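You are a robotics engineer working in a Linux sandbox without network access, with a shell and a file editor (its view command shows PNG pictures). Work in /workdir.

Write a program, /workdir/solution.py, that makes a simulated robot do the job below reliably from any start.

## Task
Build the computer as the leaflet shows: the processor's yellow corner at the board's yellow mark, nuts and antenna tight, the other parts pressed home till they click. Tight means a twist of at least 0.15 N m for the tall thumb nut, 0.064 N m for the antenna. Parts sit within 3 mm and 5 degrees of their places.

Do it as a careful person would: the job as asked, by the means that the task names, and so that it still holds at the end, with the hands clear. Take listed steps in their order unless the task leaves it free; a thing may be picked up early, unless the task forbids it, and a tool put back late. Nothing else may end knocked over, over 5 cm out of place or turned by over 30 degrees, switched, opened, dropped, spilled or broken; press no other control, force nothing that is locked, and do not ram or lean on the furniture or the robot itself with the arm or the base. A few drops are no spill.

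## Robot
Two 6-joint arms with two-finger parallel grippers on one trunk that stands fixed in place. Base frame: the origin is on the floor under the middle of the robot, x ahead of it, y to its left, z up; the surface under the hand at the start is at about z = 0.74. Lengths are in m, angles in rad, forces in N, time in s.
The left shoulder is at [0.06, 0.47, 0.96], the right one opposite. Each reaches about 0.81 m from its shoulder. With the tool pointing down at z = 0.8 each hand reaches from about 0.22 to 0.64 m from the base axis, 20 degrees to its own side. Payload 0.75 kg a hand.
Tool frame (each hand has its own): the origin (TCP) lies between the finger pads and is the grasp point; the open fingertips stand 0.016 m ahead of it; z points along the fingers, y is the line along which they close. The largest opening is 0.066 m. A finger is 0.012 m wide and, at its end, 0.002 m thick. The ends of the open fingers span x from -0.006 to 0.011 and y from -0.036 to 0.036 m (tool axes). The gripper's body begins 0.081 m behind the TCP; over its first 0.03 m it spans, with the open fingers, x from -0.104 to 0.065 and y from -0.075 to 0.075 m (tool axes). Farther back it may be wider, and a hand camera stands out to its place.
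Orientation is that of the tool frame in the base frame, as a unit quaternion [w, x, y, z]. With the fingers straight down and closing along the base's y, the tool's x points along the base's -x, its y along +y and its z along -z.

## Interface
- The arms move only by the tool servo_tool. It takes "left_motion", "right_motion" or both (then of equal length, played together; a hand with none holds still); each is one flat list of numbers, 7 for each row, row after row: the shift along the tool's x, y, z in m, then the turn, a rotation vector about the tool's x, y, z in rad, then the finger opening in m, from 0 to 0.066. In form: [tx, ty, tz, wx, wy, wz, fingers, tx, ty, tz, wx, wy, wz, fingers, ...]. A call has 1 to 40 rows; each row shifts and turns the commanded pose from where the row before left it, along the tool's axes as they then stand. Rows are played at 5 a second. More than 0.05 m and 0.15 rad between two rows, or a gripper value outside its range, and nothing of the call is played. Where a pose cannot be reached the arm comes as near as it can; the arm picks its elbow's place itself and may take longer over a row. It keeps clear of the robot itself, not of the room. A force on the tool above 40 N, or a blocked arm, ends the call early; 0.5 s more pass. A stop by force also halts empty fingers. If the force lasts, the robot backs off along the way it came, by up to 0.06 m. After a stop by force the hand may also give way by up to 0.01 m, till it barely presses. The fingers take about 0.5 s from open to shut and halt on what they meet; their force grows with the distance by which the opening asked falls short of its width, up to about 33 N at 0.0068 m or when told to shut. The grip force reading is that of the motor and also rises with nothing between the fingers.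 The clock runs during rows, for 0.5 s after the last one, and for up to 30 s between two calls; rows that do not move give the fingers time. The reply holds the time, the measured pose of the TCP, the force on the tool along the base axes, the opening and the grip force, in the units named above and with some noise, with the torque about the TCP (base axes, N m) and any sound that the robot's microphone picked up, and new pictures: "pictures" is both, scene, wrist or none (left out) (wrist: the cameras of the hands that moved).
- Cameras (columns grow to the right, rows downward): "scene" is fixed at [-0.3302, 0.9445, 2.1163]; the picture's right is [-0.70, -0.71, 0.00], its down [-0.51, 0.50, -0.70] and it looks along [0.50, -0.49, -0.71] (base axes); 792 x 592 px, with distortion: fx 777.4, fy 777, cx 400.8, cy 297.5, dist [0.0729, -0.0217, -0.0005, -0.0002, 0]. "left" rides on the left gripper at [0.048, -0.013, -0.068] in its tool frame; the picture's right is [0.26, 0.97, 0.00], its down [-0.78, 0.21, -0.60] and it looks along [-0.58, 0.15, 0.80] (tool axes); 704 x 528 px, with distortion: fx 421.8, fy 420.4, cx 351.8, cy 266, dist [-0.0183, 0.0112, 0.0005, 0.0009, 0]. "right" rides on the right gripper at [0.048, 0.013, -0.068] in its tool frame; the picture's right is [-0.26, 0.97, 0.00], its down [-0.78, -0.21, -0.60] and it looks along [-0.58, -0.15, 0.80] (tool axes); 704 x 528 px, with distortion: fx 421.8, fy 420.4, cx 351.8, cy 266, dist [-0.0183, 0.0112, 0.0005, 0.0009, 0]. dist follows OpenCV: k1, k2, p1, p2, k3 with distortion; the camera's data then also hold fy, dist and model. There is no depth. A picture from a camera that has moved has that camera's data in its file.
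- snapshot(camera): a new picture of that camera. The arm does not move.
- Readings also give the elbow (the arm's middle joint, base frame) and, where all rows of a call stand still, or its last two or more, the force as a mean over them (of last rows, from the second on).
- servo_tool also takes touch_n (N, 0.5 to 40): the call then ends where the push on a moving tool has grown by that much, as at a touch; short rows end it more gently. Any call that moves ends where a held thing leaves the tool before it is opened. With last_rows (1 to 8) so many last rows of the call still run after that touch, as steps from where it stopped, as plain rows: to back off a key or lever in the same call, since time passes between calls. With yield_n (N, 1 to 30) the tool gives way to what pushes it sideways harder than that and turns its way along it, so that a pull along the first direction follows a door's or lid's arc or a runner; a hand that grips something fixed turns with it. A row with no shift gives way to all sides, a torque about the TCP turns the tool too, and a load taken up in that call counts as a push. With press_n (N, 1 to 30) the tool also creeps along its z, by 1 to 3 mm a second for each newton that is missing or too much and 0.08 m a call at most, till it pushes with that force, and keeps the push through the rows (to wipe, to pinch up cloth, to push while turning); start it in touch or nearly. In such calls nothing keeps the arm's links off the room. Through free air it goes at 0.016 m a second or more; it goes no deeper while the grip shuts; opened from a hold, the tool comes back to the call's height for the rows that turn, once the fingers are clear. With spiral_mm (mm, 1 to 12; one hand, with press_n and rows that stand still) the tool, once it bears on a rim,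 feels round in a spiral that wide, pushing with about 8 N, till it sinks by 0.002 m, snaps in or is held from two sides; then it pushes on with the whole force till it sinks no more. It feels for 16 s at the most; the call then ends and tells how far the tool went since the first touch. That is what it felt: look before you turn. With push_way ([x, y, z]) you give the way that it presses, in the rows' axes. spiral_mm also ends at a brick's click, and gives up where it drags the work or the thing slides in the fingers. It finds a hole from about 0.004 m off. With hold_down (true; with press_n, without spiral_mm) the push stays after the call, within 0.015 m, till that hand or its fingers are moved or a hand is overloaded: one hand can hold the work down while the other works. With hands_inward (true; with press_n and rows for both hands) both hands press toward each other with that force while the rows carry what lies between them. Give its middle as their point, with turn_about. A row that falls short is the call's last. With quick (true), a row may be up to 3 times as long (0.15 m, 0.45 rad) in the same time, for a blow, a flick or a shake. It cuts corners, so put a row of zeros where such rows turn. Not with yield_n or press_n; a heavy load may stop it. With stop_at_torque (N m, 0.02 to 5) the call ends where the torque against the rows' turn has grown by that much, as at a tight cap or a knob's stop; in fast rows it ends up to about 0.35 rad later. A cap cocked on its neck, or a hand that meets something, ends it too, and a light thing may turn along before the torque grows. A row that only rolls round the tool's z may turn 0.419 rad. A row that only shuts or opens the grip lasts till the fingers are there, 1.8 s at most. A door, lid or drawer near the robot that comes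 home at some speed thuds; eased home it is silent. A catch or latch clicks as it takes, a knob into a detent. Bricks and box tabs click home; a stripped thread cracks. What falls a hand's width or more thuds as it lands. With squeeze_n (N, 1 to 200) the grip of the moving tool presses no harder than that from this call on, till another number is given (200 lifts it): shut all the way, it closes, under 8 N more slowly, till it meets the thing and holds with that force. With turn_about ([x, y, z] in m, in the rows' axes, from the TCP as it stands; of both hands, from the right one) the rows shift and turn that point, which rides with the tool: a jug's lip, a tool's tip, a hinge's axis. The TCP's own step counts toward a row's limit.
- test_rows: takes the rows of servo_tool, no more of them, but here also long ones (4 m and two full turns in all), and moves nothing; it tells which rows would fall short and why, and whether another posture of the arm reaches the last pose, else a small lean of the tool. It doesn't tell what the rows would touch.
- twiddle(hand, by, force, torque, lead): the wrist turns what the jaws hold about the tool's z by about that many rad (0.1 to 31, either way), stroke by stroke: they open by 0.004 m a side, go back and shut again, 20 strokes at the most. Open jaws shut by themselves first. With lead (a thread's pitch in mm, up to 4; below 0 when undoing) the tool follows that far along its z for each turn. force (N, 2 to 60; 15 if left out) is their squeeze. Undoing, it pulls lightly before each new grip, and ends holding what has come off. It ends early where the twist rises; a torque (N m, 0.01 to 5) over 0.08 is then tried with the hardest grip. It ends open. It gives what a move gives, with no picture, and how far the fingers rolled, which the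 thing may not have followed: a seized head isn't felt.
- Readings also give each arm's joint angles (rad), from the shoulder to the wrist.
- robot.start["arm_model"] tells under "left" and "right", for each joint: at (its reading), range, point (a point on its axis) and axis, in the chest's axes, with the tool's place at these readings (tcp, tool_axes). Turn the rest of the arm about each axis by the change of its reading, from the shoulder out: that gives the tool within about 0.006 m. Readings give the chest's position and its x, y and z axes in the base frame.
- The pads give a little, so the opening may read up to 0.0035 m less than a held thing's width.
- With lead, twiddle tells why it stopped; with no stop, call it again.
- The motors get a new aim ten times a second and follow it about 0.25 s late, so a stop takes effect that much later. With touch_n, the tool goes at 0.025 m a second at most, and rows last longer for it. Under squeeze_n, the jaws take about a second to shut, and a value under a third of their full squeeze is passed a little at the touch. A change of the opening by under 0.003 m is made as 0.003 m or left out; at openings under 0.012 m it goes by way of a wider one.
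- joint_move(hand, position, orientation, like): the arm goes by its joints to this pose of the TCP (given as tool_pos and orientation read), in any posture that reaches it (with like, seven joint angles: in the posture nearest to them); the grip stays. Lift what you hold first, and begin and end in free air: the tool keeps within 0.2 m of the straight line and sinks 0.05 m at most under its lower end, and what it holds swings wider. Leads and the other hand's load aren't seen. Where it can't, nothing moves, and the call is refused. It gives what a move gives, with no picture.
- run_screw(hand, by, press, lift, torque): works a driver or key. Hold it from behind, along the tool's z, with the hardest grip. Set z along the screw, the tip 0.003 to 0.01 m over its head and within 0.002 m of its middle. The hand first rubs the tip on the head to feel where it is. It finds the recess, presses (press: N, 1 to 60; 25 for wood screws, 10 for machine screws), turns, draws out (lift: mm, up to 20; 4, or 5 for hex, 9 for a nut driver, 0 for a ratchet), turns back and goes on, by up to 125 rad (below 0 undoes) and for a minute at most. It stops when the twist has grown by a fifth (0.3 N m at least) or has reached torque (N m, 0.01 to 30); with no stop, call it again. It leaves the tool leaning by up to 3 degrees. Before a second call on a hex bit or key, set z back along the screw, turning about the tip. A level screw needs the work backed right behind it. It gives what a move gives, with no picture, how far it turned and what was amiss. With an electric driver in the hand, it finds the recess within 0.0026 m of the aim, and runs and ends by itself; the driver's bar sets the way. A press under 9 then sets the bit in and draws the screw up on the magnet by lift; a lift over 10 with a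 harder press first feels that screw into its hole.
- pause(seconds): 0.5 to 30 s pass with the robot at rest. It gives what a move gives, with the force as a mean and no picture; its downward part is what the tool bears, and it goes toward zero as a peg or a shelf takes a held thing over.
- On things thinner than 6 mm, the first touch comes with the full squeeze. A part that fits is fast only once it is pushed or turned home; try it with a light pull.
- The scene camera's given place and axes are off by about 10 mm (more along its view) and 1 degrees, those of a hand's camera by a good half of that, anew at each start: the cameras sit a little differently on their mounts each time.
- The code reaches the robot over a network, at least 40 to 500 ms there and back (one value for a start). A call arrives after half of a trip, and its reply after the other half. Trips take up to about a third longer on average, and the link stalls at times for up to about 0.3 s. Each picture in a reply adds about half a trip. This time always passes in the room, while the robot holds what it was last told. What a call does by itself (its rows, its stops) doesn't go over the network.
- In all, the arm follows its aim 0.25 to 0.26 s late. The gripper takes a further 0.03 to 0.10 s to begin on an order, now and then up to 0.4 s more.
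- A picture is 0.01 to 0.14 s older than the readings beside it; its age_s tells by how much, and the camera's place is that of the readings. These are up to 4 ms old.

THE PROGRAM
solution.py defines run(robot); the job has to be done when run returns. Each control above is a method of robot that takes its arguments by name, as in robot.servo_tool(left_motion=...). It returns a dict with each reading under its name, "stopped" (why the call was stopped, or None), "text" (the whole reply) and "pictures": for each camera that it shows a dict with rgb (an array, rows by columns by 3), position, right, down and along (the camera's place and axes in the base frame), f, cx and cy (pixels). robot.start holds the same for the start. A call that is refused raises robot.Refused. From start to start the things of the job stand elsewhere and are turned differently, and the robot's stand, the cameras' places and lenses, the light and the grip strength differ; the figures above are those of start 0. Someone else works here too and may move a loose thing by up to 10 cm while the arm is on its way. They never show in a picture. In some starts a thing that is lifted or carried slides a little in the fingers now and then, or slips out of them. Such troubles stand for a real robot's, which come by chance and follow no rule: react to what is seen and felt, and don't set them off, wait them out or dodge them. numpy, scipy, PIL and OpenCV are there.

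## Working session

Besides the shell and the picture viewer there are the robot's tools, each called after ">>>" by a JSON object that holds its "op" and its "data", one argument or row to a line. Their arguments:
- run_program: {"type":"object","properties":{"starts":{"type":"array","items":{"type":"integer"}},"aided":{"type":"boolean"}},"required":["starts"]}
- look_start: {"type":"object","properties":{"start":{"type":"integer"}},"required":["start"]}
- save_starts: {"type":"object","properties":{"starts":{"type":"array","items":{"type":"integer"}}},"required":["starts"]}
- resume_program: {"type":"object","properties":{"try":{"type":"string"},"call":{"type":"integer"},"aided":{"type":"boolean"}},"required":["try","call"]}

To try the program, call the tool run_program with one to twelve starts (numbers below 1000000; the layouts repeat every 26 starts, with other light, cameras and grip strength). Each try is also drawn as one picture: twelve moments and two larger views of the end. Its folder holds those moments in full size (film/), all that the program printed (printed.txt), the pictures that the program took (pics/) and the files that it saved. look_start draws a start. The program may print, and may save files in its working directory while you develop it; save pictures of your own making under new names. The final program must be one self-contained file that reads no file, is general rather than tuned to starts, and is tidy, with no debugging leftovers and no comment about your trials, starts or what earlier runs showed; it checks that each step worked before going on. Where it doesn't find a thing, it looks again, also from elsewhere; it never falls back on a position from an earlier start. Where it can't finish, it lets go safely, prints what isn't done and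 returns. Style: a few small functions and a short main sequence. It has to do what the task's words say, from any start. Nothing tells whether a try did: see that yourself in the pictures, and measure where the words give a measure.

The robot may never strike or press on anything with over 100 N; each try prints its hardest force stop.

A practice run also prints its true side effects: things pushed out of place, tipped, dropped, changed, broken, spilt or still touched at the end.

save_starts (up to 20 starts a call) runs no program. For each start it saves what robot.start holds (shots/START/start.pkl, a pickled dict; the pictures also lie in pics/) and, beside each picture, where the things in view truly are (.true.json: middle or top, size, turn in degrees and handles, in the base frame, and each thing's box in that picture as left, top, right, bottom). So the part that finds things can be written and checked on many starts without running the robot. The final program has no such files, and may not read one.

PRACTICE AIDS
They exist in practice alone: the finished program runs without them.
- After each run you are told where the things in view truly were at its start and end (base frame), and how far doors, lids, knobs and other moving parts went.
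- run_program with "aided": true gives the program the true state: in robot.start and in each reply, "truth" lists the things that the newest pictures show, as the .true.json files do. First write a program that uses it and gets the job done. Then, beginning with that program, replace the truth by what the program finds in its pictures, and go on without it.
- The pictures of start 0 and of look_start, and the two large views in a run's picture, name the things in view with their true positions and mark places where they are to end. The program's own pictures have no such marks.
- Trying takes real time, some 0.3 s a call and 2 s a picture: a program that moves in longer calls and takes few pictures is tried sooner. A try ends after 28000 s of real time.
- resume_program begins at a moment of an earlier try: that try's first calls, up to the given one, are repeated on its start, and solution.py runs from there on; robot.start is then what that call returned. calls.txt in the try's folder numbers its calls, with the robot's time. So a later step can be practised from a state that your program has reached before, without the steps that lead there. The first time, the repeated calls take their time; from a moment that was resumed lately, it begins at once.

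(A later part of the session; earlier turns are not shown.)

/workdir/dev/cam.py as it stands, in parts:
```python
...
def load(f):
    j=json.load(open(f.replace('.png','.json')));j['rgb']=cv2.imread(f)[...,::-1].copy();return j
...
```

```bash
cd /workdir; cat src/d_vision.py; cat dev/lib.py; cat dev/kin.py
```

```text
# ---------------------------------------------------------------- seeing

CHROMA = 2.0 * np.eye(3) - 1.0 / 3


class View:
    """One picture without its distortion. T is the camera's pose in the base frame."""

    def __init__(self, picture, T, gain=1.0):
        self.T, self.f, self.c = T, np.array([picture["f"], picture["fy"]]), np.array([picture["cx"], picture["cy"]])
        K = np.array([[self.f[0], 0, self.c[0]], [0, self.f[1], self.c[1]], [0, 0, 1]])
        self.size = np.array(picture["rgb"].shape[1::-1])
        maps = cv2.initUndistortRectifyMap(K, np.array(picture["dist"], float), None, K, tuple(self.size), cv2.CV_32F)
        rgb = cv2.remap(np.float32(picture["rgb"]), *maps, cv2.INTER_CUBIC, borderMode=cv2.BORDER_REPLICATE)
        self.rgb = np.float32(rgb * gain)
        self.blurs = {}

    def blurred(self, sigma):
        if sigma not in self.blurs:
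            self.blurs[sigma] = cv2.GaussianBlur(self.rgb, (0, 0), sigma) @ np.float32(CHROMA)
        return self.blurs[sigma]

    def sample(self, pixels, sigma):
        flat = np.float32(pixels.reshape(len(pixels), -1, 2))
        colours = cv2.remap(self.blurred(sigma), flat, None, cv2.INTER_LINEAR, borderMode=cv2.BORDER_REPLICATE)
        return colours.reshape(*pixels.shape[:-1], 3)

    def pixels(self, points):
        """Where points given in the camera's axes appear."""
        return points[..., :2] / np.maximum(points[..., 2:], 1e-3) * self.f + self.c

    def rays(self, pixels):
        return np.c_[(pixels - self.c) / self.f, np.ones(len(pixels))]

    def ground(self, pixels, height):
        """Where pixels lie on a level plane that far above the table."""
        rays = self.rays(pixels) @ self.T[:3, :3].T
        return self.T[:3, 3] + rays * ((TABLE_Z + height - self.T[2, 3]) / np.minimum(rays[:, 2], -1e-3))[:, None]

    def inside(self, pixels, margin=4):
        return np.all((pixels > margin) & (pixels < self.size - 1 - margin), -1)


def render(view, scene, pixels):
    """Nearness (1 / depth), colour and owner of what `scene`, pairs of shape and pose, shows at pixels."""
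    rays = view.rays(pixels)
    near, owner = np.zeros(len(rays)), np.full(len(rays), -1)
    colour = np.tile(np.array(TABLE, float), (len(rays), 1))
    u, v = np.ascontiguousarray(pixels.T)
    for index, (shape, T) in enumerate(scene):
        C = inv(view.T) @ T
        eye, corners = inv(C)[:3, 3], apply(C, shape.corners)
        seen = view.pixels(corners)
        low, high = np.minimum.reduceat(seen, shape.first_corner), np.maximum.reduceat(seen, shape.first_corner)
        shown = np.maximum.reduceat(corners[:, 2], shape.first_corner) > 0
        shown &= np.all((high > pixels.min(0)) & (low < pixels.max(0)), 1)
        for k in np.flatnonzero(shown):
            solid = shape.solids[k]
            mine = np.flatnonzero((u > low[k, 0]) & (u < high[k, 0]) & (v > low[k, 1]) & (v < high[k, 1]))
            room = solid.offsets - solid.normals @ eye
            front = room < 0
            if not len(mine) or not front.any():
                continue
            w = (solid.normals @ C[:3, :3].T / room[:, None]) @ rays[mine].T
            enter = w[front].min(0)
            hit = enter > np.maximum(w[~front].max(0), near[mine])
            up = (solid.normals[front] @ T[2, :3])[w[front][:, hit].argmin(0)]
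            near[mine[hit]], owner[mine[hit]] = enter[hit], index
            colour[mine[hit]] = solid.colour * (0.68 + 0.32 * np.maximum(up, -0.5))[:, None]
    return near, colour, owner


class Edges:
    """Points on the visible edges of one body of a scene, with the step in colour expected across them."""

    def __init__(self, view, scene, index, spacing=4.0, most=900, margin=4):
        shape, T = scene[index]
        C = inv(view.T) @ T
        facing = (shape.offsets < shape.normals @ inv(C)[:3, 3])[shape.edge_faces].sum(1)
        ends = apply(C, shape.edges)
        ids = np.flatnonzero(shape.sharp & (facing > 0) & ~(shape.smooth & (facing == 2)))
        depth = np.maximum(ends[ids, :, 2].mean(1), 0.04)
        length = norm(ends[ids, 1] - ends[ids, 0], axis=1) / depth * view.f[0]
        count = np.clip(np.round(length / spacing), length > 1.5, 150).astype(int)
        along = (np.arange(count.sum()) - np.repeat(np.cumsum(count) - count, count) + 0.5) / np.repeat(count, count)
        ids = np.repeat(ids, count)
        way = ends[ids, 1] - ends[ids, 0]
        points = ends[ids, 0] + way * along[:, None]
        pixels = view.pixels(points)
        tangent = view.pixels(points + way * 1e-3) - pixels
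        across = tangent[:, ::-1] * (-1, 1) / (norm(tangent, axis=1)[:, None] + 1e-12)
        keep = np.flatnonzero((points[:, 2] > 0.015) & view.inside(pixels, margin))
        step = np.zeros((len(points), 3))
        if len(keep):
            p, a = pixels[keep], across[keep]
            near, colour, owner = render(view, scene, np.r_[p, p + 1.2 * a, p - 1.2 * a])
            near, colour, owner = near.reshape(3, -1), colour.reshape(3, -1, 3), owner.reshape(3, -1)
            step[keep] = (colour[1] - colour[2]) @ CHROMA
            clear = (near[0] * (points[keep, 2] - 0.2 * MM) < 1) & np.any(owner[1:] == index, 0)
            keep = keep[clear & (norm(step[keep], axis=1) > 0.15 * colour[1:].mean((0, 2)) + 12)]
        if len(keep) > most:
            keep = keep[np.linspace(0, len(keep) - 1, most).astype(int)]
        self.points, self.across, self.step = apply(inv(C), points[keep]), across[keep], step[keep]
        self.ids, self.along, self.count = ids[keep], along[keep], len(keep)

    def response(self, change):
        """How well changes in colour (edge points first, colour last) agree with the expected steps."""
        size = norm(self.step, axis=1)
        along = np.einsum("n...c,nc->n...", change, np.float32(self.step / size[:, None]))
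        agreement = along / (np.sqrt(np.einsum("...c,...c", change, change)) + 4)
        return (along.T / size).T * np.abs(agreement)

    def flow(self, view, C):
        """Pixels of the points with the body at C in the camera's axes, and their change per twist."""
        points = apply(C, self.points)
        n = self.across * view.f / points[:, 2:]
        pull = np.c_[n, -np.sum(n * points[:, :2], 1) / points[:, 2]] @ C[:3, :3]
        return view.pixels(points), np.c_[pull, np.cross(self.points, pull)]

    def match(self, view, pixels, reach):
        """Distance across each edge to the best step in the picture, and how good that step is."""
        offsets = np.arange(-reach - 1.5, reach + 1.6, 0.5)
        line = view.sample(pixels[:, None] + self.across[:, None] * offsets[:, None], 0.7)
        offsets, score = offsets[2:-2], self.response(line[:, 4:] - line[:, :-4])
        left, middle, right = score[:, :-2], score[:, 1:-1], score[:, 2:]
        peaks = np.clip(middle / 0.22, 0, 1) * (middle >= left) * (middle > right)
        best = np.argmax((peaks + 0.3 * middle * (peaks > 0)) * np.exp(-0.5 * (offsets[1:-1] / reach) ** 2), 1)
        left, middle, right, peaks = [a[np.arange(self.count), best] for a in (left, middle, right, peaks)]
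        fine = 0.25 * (left - right) / np.minimum(left - 2 * middle + right, -1e-6)
        return offsets[1:-1][best] + np.clip(fine, -0.25, 0.25), peaks * view.inside(pixels)


def search(view, scene, index, freedom, tries=1200, seed=0):
    """The pose, within the spread `freedom` about its present one, at which a body's edges fit best."""
    T, rng = scene[index][1], np.random.default_rng(seed)
    edges = Edges(view, scene, index, 5.0, 220, -30)
    if edges.count < 10:
        return T
    C = inv(view.T) @ T
    sway = np.sqrt(np.mean((edges.flow(view, C)[1] @ freedom) ** 2, 0))
    pool, scale = np.zeros((1, freedom.shape[1])), np.ones(freedom.shape[1])
    width = np.clip(norm(sway) / 3, 1.0, 12)
    while True:
        pool = np.r_[pool, pool[rng.integers(len(pool), size=tries)] + rng.normal(size=(tries, len(scale))) * scale]
        twists = pool @ freedom.T
        turned = C[:3, :3] @ Rotation.from_rotvec(twists[:, 3:]).as_matrix()
        points = (edges.points @ turned.reshape(-1, 3).T).reshape(edges.count, -1, 3) + apply(C, twists[:, :3])
        pixels, across = view.pixels(points), edges.across[:, None] * max(width, 1.2)
        sigma = max(0.7, round(width * 0.6))
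        change = view.sample(pixels + across, sigma) - view.sample(pixels - across, sigma)
        score = np.clip(edges.response(change) / 0.4, -0.3, 1).mean(0) - 0.003 * np.sum(pool ** 2, 1)
        pool = pool[np.argsort(-score)[:20]]
        if width < 0.9:
            return moved(T, freedom @ pool[0])
        scale = np.minimum(0.6, 1.2 * width / (sway + 1e-6))
        width, tries = width * 0.65, max(400, tries // 2)


def refine(view, scene, freedoms, priors, reaches=(4, 2.5, 1.5, 1.5)):
    """Fits bodies to the picture together. Body i may leave priors[i] by the twist freedoms[i] @ u, u ~ N(0, 1).

    Changes the poses in `scene`; gives for each body the share of its edge points that fit and their number,
    and the covariance of u.
    """
    stack = np.concatenate(list(freedoms.values()))
    start = np.concatenate([twist_of(inv(priors[i]) @ scene[i][1]) for i in freedoms])
    u = np.linalg.solve(stack.T @ stack * 1e10 + np.eye(stack.shape[1]), stack.T @ start * 1e10)
    for round_, reach in enumerate(reaches):
        if round_ % 2 == 0:
            edges = {i: Edges(view, scene, i) for i in freedoms}
        rows, quality = [], {i: (0.0, 0) for i in freedoms}
        for i, e in edges.items():
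            if e.count:
                pixels, flow = e.flow(view, inv(view.T) @ scene[i][1])
                distance, good = e.match(view, pixels, reach)
                rows.append(np.c_[flow @ freedoms[i], distance, good])
                quality[i] = (np.mean(good * (np.abs(distance) < 1.2)), e.count)
        rows = np.concatenate(rows + [np.zeros((1, len(u) + 2))])
        J, distance, good, du = rows[:, :-2], rows[:, -2], rows[:, -1], 0 * u
        for _ in range(6):
            weight = good / (1 + ((distance - J @ du) / (0.45 * reach)) ** 2) ** 2
            normal = J.T @ (J * weight[:, None]) + np.eye(len(u))
            du = np.linalg.solve(normal, J.T @ (weight * distance) - u)
        u = u + du
        for i in freedoms:
            scene[i] = (scene[i][0], moved(priors[i], freedoms[i] @ u))
    return quality, np.linalg.inv(normal)

import os,sys,pickle,time
SRC='/workdir/src/'
def source(*names): return ''.join(open(SRC+f).read() for f in sorted(os.listdir(SRC)) if f.endswith('.py') and (not names or f[0] in names))
exec(source('a','b','d'))
np.set_printoptions(precision=3,suppress=True,linewidth=170)
TABLE=(160,192,218)
def camT(j):
    R=np.array([j['right'],j['down'],j['along']]).T;U,_,V=np.linalg.svd(R);return pose(U@V,j['position'])
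def toolT(r,side):
    q=r[side+'_orientation'];return pose(Rotation.from_quat([*q[1:],q[0]]).as_matrix(),r[side+'_tool_pos'])
def overlay(view,scene,idx,scale=2,crop=None):
    im=cv2.resize(np.clip(view.rgb[...,::-1],0,255).astype(np.uint8),None,fx=scale,fy=scale,interpolation=cv2.INTER_CUBIC)
    for i in idx:
        e=Edges(view,scene,i,4,3000)
        if not e.count: continue
        px,_=e.flow(view,inv(view.T)@scene[i][1]);d,g=e.match(view,px,2.5)
        for p,dd,gg in zip(px,d,g):
            c=(0,255,255) if gg>.4 and abs(dd)<.6 else (255,0,255) if gg>.4 else (0,0,255)
            cv2.circle(im,tuple(np.round(((p+.5)*scale-.5)*16).astype(int)),14,c,-1,cv2.LINE_AA,4)
    if crop is not None: im=im[int(crop[1]*scale):int(crop[3]*scale),int(crop[0]*scale):int(crop[2]*scale)]
    return im
def tile(ims,cols,out='/workdir/dev/s.png'):
    H=max(i.shape[0] for i in ims);W=max(i.shape[1] for i in ims);S=np.zeros((H*((len(ims)+cols-1)//cols),W*cols,3),np.uint8)
    for k,i in enumerate(ims): S[k//cols*H:k//cols*H+i.shape[0],k%cols*W:k%cols*W+i.shape[1]]=i
    cv2.imwrite(out,S)
def bundle(build,P,obs,iters=6,sig=None,reach=(4,3,2.5,2,1.5,1.5),fixed=()):
    """build(P)->list of shapes; obs: list of dict(view, T=[pose per shape or None], extra=[(shape,T)], free=[6xk]) ; poses refined too"""
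    ks=[k for k in P if k not in fixed];P0=dict(P)
    for it in range(iters):
        sh=build(P);dE=[]
        for k in ks:
            Q=dict(P);Q[k]+=0.01;dE.append([(b.edges-a.edges)/0.01 for a,b in zip(sh,build(Q))])
        s=np.array([(sig or {}).get(k,2.0) for k in ks]);H=np.diag(1/s**2);g=-np.array([P[k]-P0[k] for k in ks])/s**2;back=[];tot=[]
        rc=reach[min(it,len(reach)-1)]
        for o in obs:
            v=o['view'];idx=[i for i,T in enumerate(o['T']) if T is not None]
            scene=[(sh[i],o['T'][i]) for i in idx]+o.get('extra',[])
            Jp=[];Jx=[];d=[];w=[];fr=o['free'](o)
            for n,i in enumerate(idx):
                e=Edges(v,scene,n,3,2500)
                if not e.count: continue
                px,fl=e.flow(v,inv(v.T)@o['T'][i]);dd,gg=e.match(v,px,rc)
                Jp.append(np.array([np.sum(fl[:,:3]*(D[i][e.ids,0]*(1-e.along[:,None])+D[i][e.ids,1]*e.along[:,None]),1) for D in dE]).T);Jx.append(fl@fr[i]);d.append(dd);w.append(gg/(1+(dd/(.45*rc))**2)**2)
            if not d: continue
            Jp,Jx,d,w=map(np.concatenate,(Jp,Jx,d,w));A=Jx.T@(Jx*w[:,None])+np.eye(Jx.shape[1]);B=Jx.T@(Jp*w[:,None]);c=Jx.T@(w*d)
            H+=Jp.T@(Jp*w[:,None])-B.T@np.linalg.solve(A,B);g+=Jp.T@(w*d)-B.T@np.linalg.solve(A,c);back.append((o,idx,fr,A,B,c));o['q']=round(float(np.mean(w)),2);tot.append(o['q'])
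        dp=np.linalg.solve(H,g)
        for k,x in zip(ks,dp): P[k]+=x
        for o,idx,fr,A,B,c in back:
            u=np.linalg.solve(A,c-B@dp)
            for i in idx: o['T'][i]=moved(o['T'][i],fr[i]@u)
    sd=np.sqrt(np.diag(np.linalg.inv(H)));print('q',tot)
    print(' '.join(f'{k}={P[k]:.2f}'+(f'(±{x:.1f})' if x>.15 else '') for k,x in zip(ks,sd)))
    return P
def masked_views(L):
    M={}
    for side in ('left','right'):
        ims=[l['r']['pictures'][side] for l in L if l['side']==side]
        if not ims: continue
        m=np.percentile([View(p,np.eye(4)).rgb.max(2) for p in ims],75,axis=0)<85
        M[side]=cv2.dilate(m.astype(np.uint8),np.ones((9,9)))>0
    out=[]
    for l in L:
        p=l['r']['pictures'][l['side']];v=View(p,camT(p));v.side=l['side'];v.l=l
        def inside(px,margin=4,v=v,m=M[l['side']]):
            ok=View.inside(v,px,margin);q=np.clip(np.round(px).astype(int),0,v.size-1);return ok&~m[q[...,1],q[...,0]]
        v.inside=inside;out.append(v)
    return out
import numpy as np
from scipy.spatial.transform import Rotation as Rot
def rot(v): return Rot.from_rotvec(v).as_matrix()
def rvec(R): return Rot.from_matrix(R).as_rotvec()
def Rx(a): c,s=np.cos(a),np.sin(a); return np.array([[1,0,0],[0,c,-s],[0,s,c]])
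def Ry(a): c,s=np.cos(a),np.sin(a); return np.array([[c,0,s],[0,1,0],[-s,0,c]])
def Rz(a): c,s=np.cos(a),np.sin(a); return np.array([[c,-s,0],[s,c,0],[0,0,1]])
def pose(R=np.eye(3),p=(0,0,0)):
    T=np.eye(4);T[:3,:3]=R;T[:3,3]=p;return T
def inv(T): return pose(T[:3,:3].T,-T[:3,:3].T@T[:3,3])
def q2R(q): return Rot.from_quat([q[1],q[2],q[3],q[0]]).as_matrix()
D=np.pi/180
SH={'left':np.array([.06,.47,.96]),'right':np.array([.06,-.47,.96])}
UP=np.array([0.05955,0,0.3]);FORE=0.3;HAND=0.1997
L1=np.linalg.norm(UP);A1=np.arctan2(UP[0],UP[2])
TOOL=Ry(np.pi/2)
def fk(side,q):
    R=Rz(q[0])@Ry(q[1]);p=SH[side]+R@UP
    R=R@Ry(q[2]-np.pi/2);p=p+R[:,0]*FORE
    R=R@Rx(q[3])@Ry(q[4])@Rx(q[5])
    return pose(R@TOOL,p+R[:,0]*HAND)
def ik(side,T):
    w=T[:3,3]-HAND*T[:3,2]-SH[side];d=np.linalg.norm(w)
    if d>L1+FORE: return None
    q0=np.arctan2(w[1],w[0])
    bend=np.arccos((d*d-L1*L1-FORE*FORE)/(2*L1*FORE))
    q1=np.arctan2(np.hypot(w[0],w[1]),w[2])-np.arctan2(FORE*np.sin(bend),L1+FORE*np.cos(bend))-A1
    q2=bend+A1
    M=(Rz(q0)@Ry(q1+q2-np.pi/2)).T@T[:3,:3]@TOOL.T
    return np.array([q0,q1,q2,np.arctan2(M[1,0],-M[2,0]),np.arccos(np.clip(M[0,0],-1,1)),np.arctan2(M[0,1],M[0,2])])
def reading(r,side): return pose(q2R(r[side+'_orientation']),r[side+'_tool_pos'])
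```

View /workdir/start0/pics/000_scene.png

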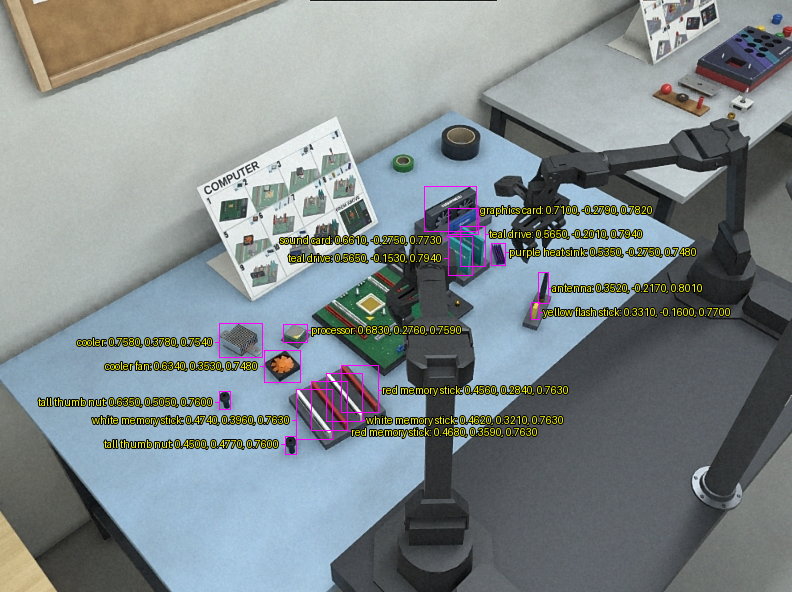

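```bash
cd /workdir; cat dev/base1.py dev/mboard.py dev/cal0.py dev/fing0.py dev/sheet.py dev/dry.py dev/reach0.py; cat solution.py | tail -30; ls dev/m | head -100; ls runs/005_start0 runs/005_start0/pics | head -30
```

```text
import pickle
np.set_printoptions(precision=4,suppress=True,linewidth=160)
LOG=[]
CAM={'left':pose(np.array([[0.2563,-0.7764,-0.5757],[0.9666,0.2053,0.1535],[0,-0.5958,0.8031]]),(0.0475,-0.0127,-0.068))}
CAM['right']=pose(np.diag([1,-1,1])@CAM['left'][:3,:3]@np.diag([-1,1,1]),(0.0475,0.0127,-0.068))
def tool(az,tilt,roll=0):
    "z leans by tilt toward azimuth az; roll 0: camera on the low side"
    return Rz(az*D)@Ry(-tilt*D)@np.diag([-1.,1,-1])@Rz(roll*D)
class Arm:
    def __init__(s,robot,side):
        s.robot=robot;s.side=side;s.gap=0.066;s.upd(robot.start);s.C=s.T.copy();s.qc=ik(side,s.C)
    def upd(s,r):
        s.r=r;s.T=reading(r,s.side);s.f=np.array(r[s.side+'_ft_force'])
    def play(s,Ts,hold=0,tag=None,**k):
        rows=[]
        for T in Ts:
            d=inv(s.C)@T;rows.append([*d[:3,3],*rvec(d[:3,:3]),s.gap]);s.C=T
        rows+=[[0,0,0,0,0,0,s.gap]]*hold
        while rows:
            part,rows=rows[:40],rows[40:]
            r=s.robot.servo_tool(**{s.side+'_motion':[float(x) for row in part for x in row]},**({} if rows else k))
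            if r['stopped']: print('STOP',r['stopped']);break
        s.upd(r);LOG.append(dict(side=s.side,C=s.C.copy(),r=r,tag=tag));return r
    def goq(s,q,n=None,**k):
        if n is None:
          for n in range(1,200):
            Ts=[fk(s.side,s.qc+(q-s.qc)*i/n) for i in range(n+1)]
            if all(np.linalg.norm(a[:3,3]-b[:3,3])<.04 and np.linalg.norm(rvec(a[:3,:3].T@b[:3,:3]))<.14 for a,b in zip(Ts,Ts[1:])):break
        Ts=[fk(s.side,s.qc+(q-s.qc)*i/n) for i in range(n+1)]
        s.qc=q.copy();return s.play(Ts[1:],**k)
    def go(s,T,**k):
        q=ik(s.side,T)
        if q is None or q[2]<0.3 or abs(q[5])>3.0 or q[4]>2.15: print('unreachable',T[:3,3],q);return None
        r=s.goq(q,**k)
        print(s.side,T[:3,3],'q',q,'err',(s.T[:3,3]-T[:3,3])*1000,'rot',rvec(s.T[:3,:3]@T[:3,:3].T)/D,r['stopped'],r['clock'])
        return r
    def view(s,target,dist,R,**k):
        c=R@CAM[s.side][:3,:3]
        T=pose(c,np.array(target)-dist*c[:,2])@inv(CAM[s.side])
        return s.go(T,pictures='wrist',hold=2,**k)
def save():
    pickle.dump(LOG,open('log.pkl','wb'))
from lib import *
GREEN,GOLD,CREAM,RED,WHITE,GREY,BLUE,YELLOW,TRAY,CAGE,STEEL,BLACK,BRASS=(45,112,72),(195,172,70),(235,238,225),(175,52,48),(232,238,240),(185,196,206),(60,105,190),(225,190,55),(82,88,93),(155,165,173),(200,205,210),(48,52,55),(190,150,40)
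def build(P):
    p=type('P',(),P);S=[box((p.tx0,p.tx1),(p.ty1,p.ty0),(0,p.zy),TRAY),box((p.px0,p.px1),(p.py1,p.py0),(p.zp-p.pt,p.zp),GREEN)]
    S+=frame(0,0,(p.si,p.si),(p.so,p.so),(p.zp,p.zs),CREAM)+[box(p.si,p.si,(p.zp,p.zf),(200,205,195)),box(p.sg,p.sg,(p.zf,p.zf+.1),GOLD)]
    S+=[prism([(p.t0,p.t3),(p.t1,p.t3),(p.t1,p.t2)],(p.zp,p.zp+.1),YELLOW)]
    for y,c in((p.wl,WHITE),(p.wr,WHITE),(p.dl,RED),(p.dr,RED)): S+=frame(p.rx,y,(p.ri,p.rj),(p.rl,p.rw),(p.zp,p.zr),c,p.zre)
    S+=frame(p.gx,p.gy,(p.gj,p.gi),(p.gw,p.gl),(p.zp,p.zg),GREY,p.zge,1)
    S+=frame(p.bx,p.by,(p.bj,p.bi),(p.bw,p.bl),(p.zp,p.zb),BLUE,p.zbe,1)
    S+=frame(p.hx,p.hy,(p.hi,p.hj),(p.hl,p.hw),(p.zp,p.zh),BLACK)
    S+=frame(p.ux,p.uy,(p.ui,p.uj),(p.ua,p.ub),(p.zy,p.zu),(190,195,198))
    for s in (-1,1):
        S+=[post(s*p.st,0,p.sr0,(p.zp,p.zt0),(150,155,160)),post(s*p.st,0,p.sr,(p.zt0,p.zt),STEEL)]
        S+=[box((p.cx+s*p.ci,p.cx+s*p.cl),(p.cy-p.cw,p.cy+p.cw),(p.zy,p.zc),CAGE),box((p.cx-p.ci,p.cx+p.ci),(p.cy+s*(p.cs+p.cj),p.cy+s*p.cw),(p.zy,p.zc),CAGE)]
    S+=[box((p.cx-p.ci,p.cx+p.ci),(p.cy-p.cs+p.cj,p.cy+p.cs-p.cj),(p.zy,p.zc),CAGE)]
    S+=[post(p.ax,p.ay,p.ar0,(p.zy,p.za0),BRASS,sides=6),post(p.ax,p.ay,p.ar,(p.za0,p.za),BRASS)]
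    return [Shape(S)]
P=dict(tx0=-171,tx1=80,ty1=-185,ty0=126,zy=5,px0=-164.2,px1=74.8,py1=-119.6,py0=120,zp=16,pt=2,si=21,so=25.1,zs=21.7,zf=18,sg=17,t0=-19.3,t1=-35.5,t2=19.1,t3=35.2,
wl=58.8,wr=-58.8,dl=82,dr=-82,rx=-1.6,ri=67,rj=1.7,rl=71,rw=4,zr=21.5,zre=23,gx=-90.8,gy=20.3,gj=1.7,gi=45,gw=4.3,gl=49,zg=22,zge=24,bx=-151.3,by=35.5,bj=1.7,bi=17,bw=4.3,bl=21,zb=22,zbe=24,
hx=-122.3,hy=-96.2,hi=31.7,hj=11.7,hl=34,hw=14.4,zh=18.2,ux=-80.4,uy=-156.7,ui=3,uj=6.6,ua=7.9,ub=12.2,zu=17.6,st=46.4,sr0=5,zt0=25,sr=3,zt=39.4,cx=20.7,cy=-153.7,ci=36,cl=42.2,cw=27.6,cs=16,cj=4.5,zc=28.5,ax=-141.9,ay=-156.7,ar0=6,za0=15,ar=3,za=24.7)
if __name__=='__main__':
    L=[l for l in pickle.load(open('../runs/005_start0/log.pkl','rb')) if l['tag']]
    V=masked_views(L);sh=build(P)[0];obs=[];B=on_table(.635,.074,-.05)
    for k,v in enumerate(V[:25]):
        if k==19: continue
        best=None
        for seed,T0 in enumerate((B,on_table(.635,.074,-.05),on_table(.62,.09,-.2))):
            sc=[(sh,T0)];t=time.time()
            for f in (spread(np.array([15,15,8]),np.array([2,2,4])),spread(3,1)):
                sc[0]=(sh,search(v,sc,0,f,seed=seed))
            q,_=refine(v,sc,{0:spread(10,5)},{0:sc[0][1]})
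            if best is None or q[0][0]>best[0]: best=(q[0][0],sc[0][1],q[0][1])
            if best[0]>.45: break
        print(k,round(best[0],2),best[2],best[1][:3,3],rotvec(best[1])/DEG,round(time.time()-t,2))
        if best[0]>.33: obs.append(dict(k=k,T=[best[1]]));B=best[1]
    pickle.dump(obs,open('obs_board.pkl','wb'))
from mboard import *
import kin
from scipy.optimize import least_squares
P,obs=pickle.load(open('board.pkl','rb'))
L=[l for l in pickle.load(open('../runs/005_start0/log.pkl','rb')) if l['tag']]
D={'left':[],'right':[]}
for o in obs:
    l=L[o['k']];C=camT(l['r']['pictures'][l['side']]);M=inv(C)@o['T'][0];M[:3,3]/=1.0137;k=o['k']
    g=0 if k<3 else 1 if 5<=k<=13 else 1 if 14<=k<=18 else 2 if 20<=k<=23 else None
    if g is not None: D[l['side']].append((k,g,toolT(l['r'],l['side']),C,M))
for t,T,C,B,q,Cm in pickle.load(open('bl.pkl','rb'))[::4]: D['left'].append((t,0,T,C,inv(C)@B))
def torque(q):
    a=q[1]+kin.A1;b=q[1]+q[2];R=kin.fk('left',q)[:3,:3];h=R[:,2]@[np.cos(q[0]),np.sin(q[0]),0]
    t4=h*.1*1.0;t2=t4+np.sin(b)*(.3*1.0+.15*.9);t1=t2+np.sin(a)*.306*2.3
    return np.array([0,t1,t2,0,t4*np.cos(q[3]),0])*9.81
def model(side,p,T,C):
    q=kin.ik(side,T);mount=inv(T)@C
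    F=kin.fk(side,q+p[:6]+torque(q)*p[6:12]);S=shift(*kin.SH[side])
    return moved(S,p[18:24])@inv(S)@F@moved(mount,p[12:18])
for name,sig in (('offs+mount',np.r_[[.05]*6,[1e-6]*6,[.005]*3,[.01]*3,[1e-6]*6]),('+compl',np.r_[[.05]*6,[.01]*4,.05,.01,[.005]*3,[.01]*3,[1e-6]*6]),('+base',np.r_[[.05]*6,[.01]*4,.05,.01,[.005]*3,[.01]*3,[.005]*3,[.02]*3])):
  for side in D:
    def res(v,show=False):
        p=v[:24]*sig;r=[v[:24],v[24:]*0]
        for k,g,T,C,M in D[side]:
            B=on_table(*(v[24+3*g:][:3]*.01+[.635,.09,0]));F=model(side,p,T,C)@inv(inv(T)@C);e=twist_of(inv(F)@B@inv(M)@inv(inv(T)@C))
            if show: print(k,e[:3]*1e3,e[3:]/DEG)
            r.append(e/np.r_[[.0005]*3,[.002]*3])
        return np.concatenate(r)
    s=least_squares(res,np.zeros(33));p=s.x[:24]*sig;np.set_printoptions(precision=2)
    print(name,side,'rms',np.sqrt(np.mean(s.fun[33:]**2)),'off',p[:6]/DEG,'c',p[6:12]*1e3,'mount',p[12:15]*1e3,p[15:18]/DEG,'base',p[18:21]*1e3,p[21:]/DEG)
    if name=='+compl': res(s.x,True)
from lib import *
L=[l for l in pickle.load(open('../runs/006_start0/log.pkl','rb')) if l['tag']=='finger']
l=L[0];p=l['r']['pictures']['left'];M=moved(inv(toolT(l['r'],'left'))@camT(p),np.r_[np.array([0.4,4.2,-9.3])*MM,np.array([-.82,.2,.07])*DEG]);print(M)
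K=np.array([[p['f'],0,p['cx']],[0,p['fy'],p['cy']],[0,0,1]])
def tri(s,*obs):
    A=np.zeros((3,3));b=np.zeros(3)
    for g,u,v in obs:
        d=M[:3,:3]@np.r_[cv2.undistortPoints(np.array([[[u,v]]],float),K,np.array(p['dist'])).ravel(),1];d/=norm(d);N=np.eye(3)-np.outer(d,d);A+=N;b+=N@(M[:3,3]-s*g/2*MM*Y)
    return np.linalg.solve(A,b)*1e3
def onplane(s,g,u,v,y=0):
    d=M[:3,:3]@np.r_[cv2.undistortPoints(np.array([[[u,v]]],float),K,np.array(p['dist'])).ravel(),1];o=M[:3,3]-s*g/2*MM*Y
    return (o+d*(y*MM-o[1])/d[1])*1e3
print('tip+',tri(1,(66,485,201),(25,408,182)),'tip-',tri(1,(66,467,233),(25,395,215)),'win',tri(1,(66,498,263),(25,415,244)))
print('knee',tri(1,(66,650,331),(25,522,305),(0,424,283)),'knee in',tri(1,(66,632,399),(25,508,373),(0,405,359)))
print('Ltip+',tri(-1,(66,220,132),(25,308,155)),'Lwin',tri(-1,(66,187,191),(25,286,214)),'Lknee',tri(-1,(66,50,201),(25,240,241)))
print('plane',[onplane(1,*a) for a in ((66,485,201),(66,467,233),(66,522,528),(25,414,505),(25,560,306),(25,605,320),(25,629,380),(25,612,455),(25,584,410),(25,520,528))])
print('base',tri(1,(25,612,455),(0,478,437)),tri(-1,(25,160,386),(0,327,411)),'apex',tri(1,(25,629,385),(0,495,355)),'sq',tri(1,(25,654,464),(0,528,446)),tri(-1,(25,92,376),(0,268,405)),tri(-1,(25,76,451),(0,278,477)))
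print('L outer',onplane(-1,0,87,375,-20),onplane(1,0,672,440,20))
from cam import hit
print(hit(p,[(10,140),(470,2)],.74))
import sys, cv2, numpy as np
def sheet(files, cols, scale, out):
    ims=[cv2.imread(f) for f in files]
    h=max(i.shape[0] for i in ims); w=max(i.shape[1] for i in ims)
    H=int(h*scale);W=int(w*scale)
    rows=(len(ims)+cols-1)//cols
    S=np.zeros((rows*H,cols*W,3),np.uint8)
    for k,(i,f) in enumerate(zip(ims,files)):
        i=cv2.resize(i,None,fx=scale,fy=scale,interpolation=cv2.INTER_AREA if scale<1 else cv2.INTER_CUBIC)[:H,:W].copy()
        cv2.putText(i,f[-28:],(3,12),0,0.4,(0,255,255),1)
        S[k//cols*H:k//cols*H+i.shape[0],k%cols*W:k%cols*W+i.shape[1]]=i
    cv2.imwrite(out,S)
if __name__=='__main__':
    sheet(sys.argv[4:],int(sys.argv[2]),float(sys.argv[3]),sys.argv[1])
import sys,pickle,runpy,os
class Rob:
    def __init__(s): s.start=pickle.load(open('/workdir/shots/%s/start.pkl'%(sys.argv[1] if len(sys.argv)>1 else 0),'rb'))
    def __getattr__(s,n): return lambda **k: s.start if n!='test_rows' else 0
os.chdir('/tmp');runpy.run_path('/workdir/solution.py')['run'](Rob())
from lib import *
import json,kin
def things(s): return json.load(open(f'/workdir/shots/{s}/pics/000_scene.true.json'))['things']
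def mintilt(side,p,az,lim=.598):
    for t in range(0,80):
        w=np.array(p)+.1997*np.array([-np.sin(t*DEG)*np.cos(az),-np.sin(t*DEG)*np.sin(az),np.cos(t*DEG)])
        if norm(w-kin.SH[side])<lim: return t
    return 99
if __name__=='__main__':
  for s in range(26):
    o=f'{s:2d} '
    for t in things(s):
        n=t['name'];c=np.array(t['centre']);a=(t['yaw']+90)*DEG
        if n in('processor','cooler','cooler fan'): o+=f"{n[-4:]} {c[0]:.2f},{c[1]:.2f},{a/DEG:3.0f}: {mintilt('left',c+[0,0,.012],a):2d} | "
        if 'nut' in n: o+=f"nut {mintilt('left',c+[0,0,.02],np.arctan2(c[1]-.47,c[0]-.06)):2d} "
        if n in('graphics card','sound card'):
            d=(c-kin.SH['right'])@[np.cos(a),np.sin(a),0];o+=f"| {n[:3]} {c[0]:.2f},{c[1]:.2f},{a/DEG:3.0f} perp {d:.3f} "
        if 'drive' in n: o+=f"dr {mintilt('right',c+[0,0,.045],a):2d} "
    print(o)
        if q is None or q[2]<0.3 or abs(q[5])>3.0 or q[4]>2.15: print('unreachable',T[:3,3],q);return None
        r=s.goq(q,**k)
        print(s.side,T[:3,3],'q',q,'err',(s.T[:3,3]-T[:3,3])*1000,'rot',rvec(s.T[:3,:3]@T[:3,:3].T)/D,r['stopped'],r['clock'])
        return r
    def view(s,target,dist,R,**k):
        c=R@CAM[s.side][:3,:3]
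        T=pose(c,np.array(target)-dist*c[:,2])@inv(CAM[s.side])
        return s.go(T,pictures='wrist',hold=2,**k)
def save():
    pickle.dump(LOG,open('log.pkl','wb'))
def run(robot):
    L=Arm(robot,'left');R=Arm(robot,'right')
    def note(A,r,tag): A.upd(r);LOG.append(dict(side=A.side,C=A.C.copy(),r=r,tag=tag))
    R.go(pose(tool(20,0),(0.3,-0.45,1.0)))
    L.go(pose(tool(-20,0),(0.42,0.3,0.95)))
    L.go(pose(tool(0,0),(0.45,0.1,0.86)))
    for k in range(10): note(L,robot.pause(seconds=0.5),'a')
    for k in range(10): L.play([L.C],tag='b')
    for d in np.r_[-np.eye(3)[2:],np.eye(3)[:2],-np.eye(3)[:2],np.eye(3)[2:]]:
        for k in range(8): L.play([pose(p=d*0.001)@L.C],tag='c')
        for k in range(3): note(L,robot.pause(seconds=0.5),'c')
    for k in range(3):
        L.play([pose(p=(0,0,-0.001*i))@L.C for i in range(1,16)],tag='d');note(L,robot.pause(seconds=0.5),'d')
    L.qc=ik('left',L.C)
    L.go(pose(tool(0,0),(0.42,0.2,1.0)))
    R.go(pose(tool(60,60,0),(0.3,-0.2,1.0)))
    for roll in (0,90,150,-90,-45):
        L.go(pose(tool(-30,0,roll),(0.4,0.1,0.95)))
        R.go(pose(tool(70,55,0),(0.32,-0.12,0.96)));R.play([R.C],pictures='wrist',tag='hand')
    save()
00.png
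01.png
02.png
03.png
04.png
05.png
06.png
07.png
08.png
09.png
10.png
11.png
12.png
13.png
14.png
15.png
16.png
17.png
18.png
19.png
20.png
21.png
22.png
23.png
24.png
25.png
26.png
27.png
28.png
29.png
30.png
31.png
32.png
33.png
34.png
35.png
36.png
37.png
38.png
39.png
40.png
41.png
42.png
43.png
44.png
45.png
46.png
47.png
48.png
49.png
50.png
51.png
52.png
53.png
54.png
55.png
56.png
57.png
58.png
runs/005_start0:
calls.txt
film
film.png
log.pkl
pics
printed.txt
solution.py

runs/005_start0/pics:
000_left.json
000_left.png
000_right.json
000_right.png
000_scene.json
000_scene.png
004_left.json
004_left.png
006_left.json
006_left.png
007_left.json
007_left.png
008_left.json
008_left.png
010_left.json
010_left.png
011_left.json
011_left.png
013_left.json
013_left.png
```

```bash
cd /workdir; python3 -c "
import pickle
for r in ['005','006','007']:
    L=pickle.load(open(f'runs/{r}_start0/log.pkl','rb'))
    print(r,len(L),[ (i,l.get('tag'),l['side']) for i,l in enumerate(L) if l['r'].get('pictures')])
print(L[0].keys(), L[0]['r'].keys())
"; cat shots/0/pics/*scene*.true.json | head -60; ls shots/0 shots/0/pics
```

```text
005 64 [(1, 'board', 'left'), (2, 'board', 'left'), (3, 'board', 'left'), (4, 'board', 'left'), (5, 'board', 'left'), (6, 'board', 'left'), (7, 'board', 'left'), (8, 'board', 'left'), (9, 'board', 'left'), (10, 'board', 'left'), (11, 'board', 'left'), (12, 'board', 'left'), (13, 'board', 'left'), (14, 'board', 'left'), (16, 'board', 'right'), (17, 'board', 'right'), (18, 'board', 'right'), (19, 'board', 'right'), (20, 'board', 'right'), (21, 'board', 'right'), (22, 'board', 'right'), (23, 'board', 'right'), (24, 'board', 'right'), (25, 'board', 'right'), (26, 'board', 'right'), (28, 'leaflet', 'right'), (29, 'leaflet', 'right'), (31, 'rparts', 'right'),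 (32, 'rparts', 'right'), (33, 'rparts', 'right'), (34, 'rparts', 'right'), (35, 'rparts', 'right'), (36, 'rparts', 'right'), (37, 'rparts', 'right'), (38, 'rparts', 'right'), (39, 'rparts', 'right'), (40, 'rparts', 'right'), (41, 'rparts', 'right'), (42, 'rparts', 'right'), (43, 'rparts', 'right'), (44, 'rparts', 'right'), (45, 'rparts', 'right'), (47, 'lparts', 'left'), (48, 'lparts', 'left'), (49, 'lparts', 'left'), (50, 'lparts', 'left'), (51, 'lparts', 'left'), (52, 'lparts', 'left'), (53, 'lparts', 'left'), (54, 'lparts', 'left'), (55, 'lparts', 'left'), (56, 'lparts', 'left'), (57, 'lparts', 'left'), (58, 'lparts', 'left'), (59, 'lparts', 'left'), (60, 'lparts', 'left'), (61, 'lparts', 'left'), (62, 'lparts', 'left'), (63, 'lparts', 'left')]
006 306 [(3, 'finger', 'left'), (4, 'finger', 'left'), (5, 'finger', 'left'), (6, 'finger', 'left'), (7, 'finger', 'left'), (11, 'finger', 'right'), (12, 'finger', 'right'), (13, 'finger', 'right'), (253, 'bl0', 'left'), (254, 'bl0', 'left'), (255, 'bl0', 'left'), (256, 'bl0', 'left'), (257, 'bl0', 'left'), (258, 'bl0', 'left'), (259, 'bl0', 'left'), (262, 'bl1', 'left'), (263, 'bl1', 'left'), (264, 'bl1', 'left'), (265, 'bl1', 'left'), (266, 'bl1', 'left'), (267, 'bl1', 'left'), (268, 'bl1', 'left'), (271, 'bl2', 'left'), (272, 'bl2', 'left'), (273, 'bl2', 'left'), (274, 'bl2', 'left'), (275, 'bl2', 'left'), (276, 'bl2', 'left'), (277, 'bl2', 'left'), (280, 'bl3', 'left'), (281, 'bl3', 'left'), (282, 'bl3', 'left'), (283, 'bl3', 'left'), (284, 'bl3', 'left'), (285, 'bl3', 'left'), (286, 'bl3', 'left'), (289, 'bl4', 'left'), (290, 'bl4', 'left'), (291, 'bl4', 'left'), (292, 'bl4', 'left'), (293, 'bl4', 'left'), (294, 'bl4', 'left'), (295, 'bl4', 'left'), (298, 'bl5', 'left'), (299, 'bl5', 'left'), (300, 'bl5', 'left'), (301, 'bl5',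 'left'), (302, 'bl5', 'left'), (303, 'bl5', 'left'), (304, 'bl5', 'left')]
007 112 [(99, 'hand', 'right'), (102, 'hand', 'right'), (105, 'hand', 'right'), (108, 'hand', 'right'), (111, 'hand', 'right')]
dict_keys(['side', 'C', 'r', 'tag']) dict_keys(['stopped', 'text', 'clock', 'left_tool_pos', 'left_orientation', 'left_ft_force', 'left_torque', 'left_finger_gap', 'left_finger_force', 'left_joint angles', 'left_elbow', 'right_tool_pos', 'right_orientation', 'right_ft_force', 'right_torque', 'right_finger_gap', 'right_finger_force', 'right_joint angles', 'right_elbow', "right joints allow a turn about the tool's z of", 'chest position', 'chest axes', 'pictures'])
{"time_s": 0.0, "things": [{"name": "processor", "centre": [0.683, 0.276, 0.759], "size": [0.04, 0.04, 0.006], "yaw": -75.0, "tilt": 0, "foot_top_z": [0.756, 0.762], "box": [283, 324, 307, 342]}, {"name": "cooler", "centre": [0.758, 0.378, 0.754], "size": [0.056, 0.112, 0.028], "yaw": -78.0, "tilt": 0, "foot_top_z": [0.74, 0.768], "box": [219, 323, 262, 357]}, {"name": "tall thumb nut", "centre": [0.635, 0.505, 0.76], "size": [0.021, 0.021, 0.04], "yaw": -124.0, "tilt": 0, "foot_top_z": [0.74, 0.78], "box": [219, 391, 230, 409]}, {"name": "tall thumb nut", "centre": [0.45, 0.477, 0.76], "size": [0.021, 0.021, 0.04], "yaw": -79.0, "tilt": 0, "foot_top_z": [0.74, 0.78], "box": [285, 436, 296, 454]}, {"name": "cooler fan", "centre": [0.634, 0.353, 0.748], "size": [0.056, 0.056, 0.016], "yaw": -94.0, "tilt": 0, "foot_top_z": [0.74, 0.756], "box": [264, 350, 300, 382]}, {"name": "red memory stick", "centre": [0.468, 0.359, 0.763], "size": [0.007, 0.133, 0.036], "yaw": -99.0, "tilt": 0, "foot_top_z": [0.745, 0.781], "box": [311, 381, 347, 430]}, {"name": "white memory stick", "centre": [0.474, 0.396, 0.763], "size": [0.007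, 0.133, 0.036], "yaw": -99.0, "tilt": 0, "foot_top_z": [0.745, 0.781], "box": [296, 389, 332, 439]}, {"name": "white memory stick", "centre": [0.462, 0.321, 0.763], "size": [0.007, 0.133, 0.036], "yaw": -99.0, "tilt": 0, "foot_top_z": [0.745, 0.781], "box": [326, 373, 362, 421]}, {"name": "red memory stick", "centre": [0.456, 0.284, 0.763], "size": [0.007, 0.133, 0.036], "yaw": -99.0, "tilt": 0, "foot_top_z": [0.745, 0.781], "box": [341, 365, 378, 412]}, {"name": "graphics card", "centre": [0.71, -0.279, 0.782], "size": [0.16, 0.027, 0.075], "yaw": -95.0, "tilt": 0, "foot_top_z": [0.745, 0.82], "box": [424, 186, 476, 231]}, {"name": "sound card", "centre": [0.661, -0.275, 0.773], "size": [0.1, 0.008, 0.056], "yaw": -95.0, "tilt": 0, "foot_top_z": [0.745, 0.801], "box": [448, 208, 478, 234]}, {"name": "teal drive", "centre": [0.565, -0.153, 0.794], "size": [0.008, 0.07, 0.1], "yaw": -90.0, "tilt": 0, "foot_top_z": [0.744, 0.844], "box": [448, 236, 472, 275]}, {"name": "teal drive", "centre": [0.565, -0.201, 0.794], "size": [0.008, 0.07, 0.1], "yaw": -90.0, "tilt": 0, "foot_top_z": [0.744, 0.844], "box": [460, 226, 485, 266]}, {"name": "purple heat sink", "centre": [0.535, -0.275, 0.748], "size": [0.022, 0.062, 0.016], "yaw": -128.0, "tilt": 0, "foot_top_z": [0.74, 0.756], "box": [491, 243, 505, 265]}, {"name": "yellow flash stick", "centre": [0.331, -0.16, 0.77], "size": [0.019, 0.009, 0.052], "yaw": -69.0, "tilt": 0, "foot_top_z": [0.744, 0.796], "box": [531, 302, 539, 319]}, {"name": "antenna", "centre": [0.352, -0.217, 0.801], "size": [0.015, 0.015, 0.093], "yaw": -69.0, "tilt": 0, "foot_top_z": [0.755, 0.848], "box": [538, 272, 548, 303]}]}shots/0:
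pics
start.pkl

shots/0/pics:
000_left.json
000_left.png
000_left.true.json
000_right.json
000_right.png
000_right.true.json
000_scene.json
000_scene.png
000_scene.true.json
```

```bash
cd /workdir/dev; python3 sheet.py s.png 3 0.75 m/25.png m/26.png m/27.png m/28.png m/29.png m/30.png m/31.png m/32.png m/33.png; python3 sheet.py s2.png 3 0.75 m/34.png m/35.png m/36.png m/37.png m/38.png m/39.png m/40.png m/41.png m/42.png
```

```text
(no output)
```

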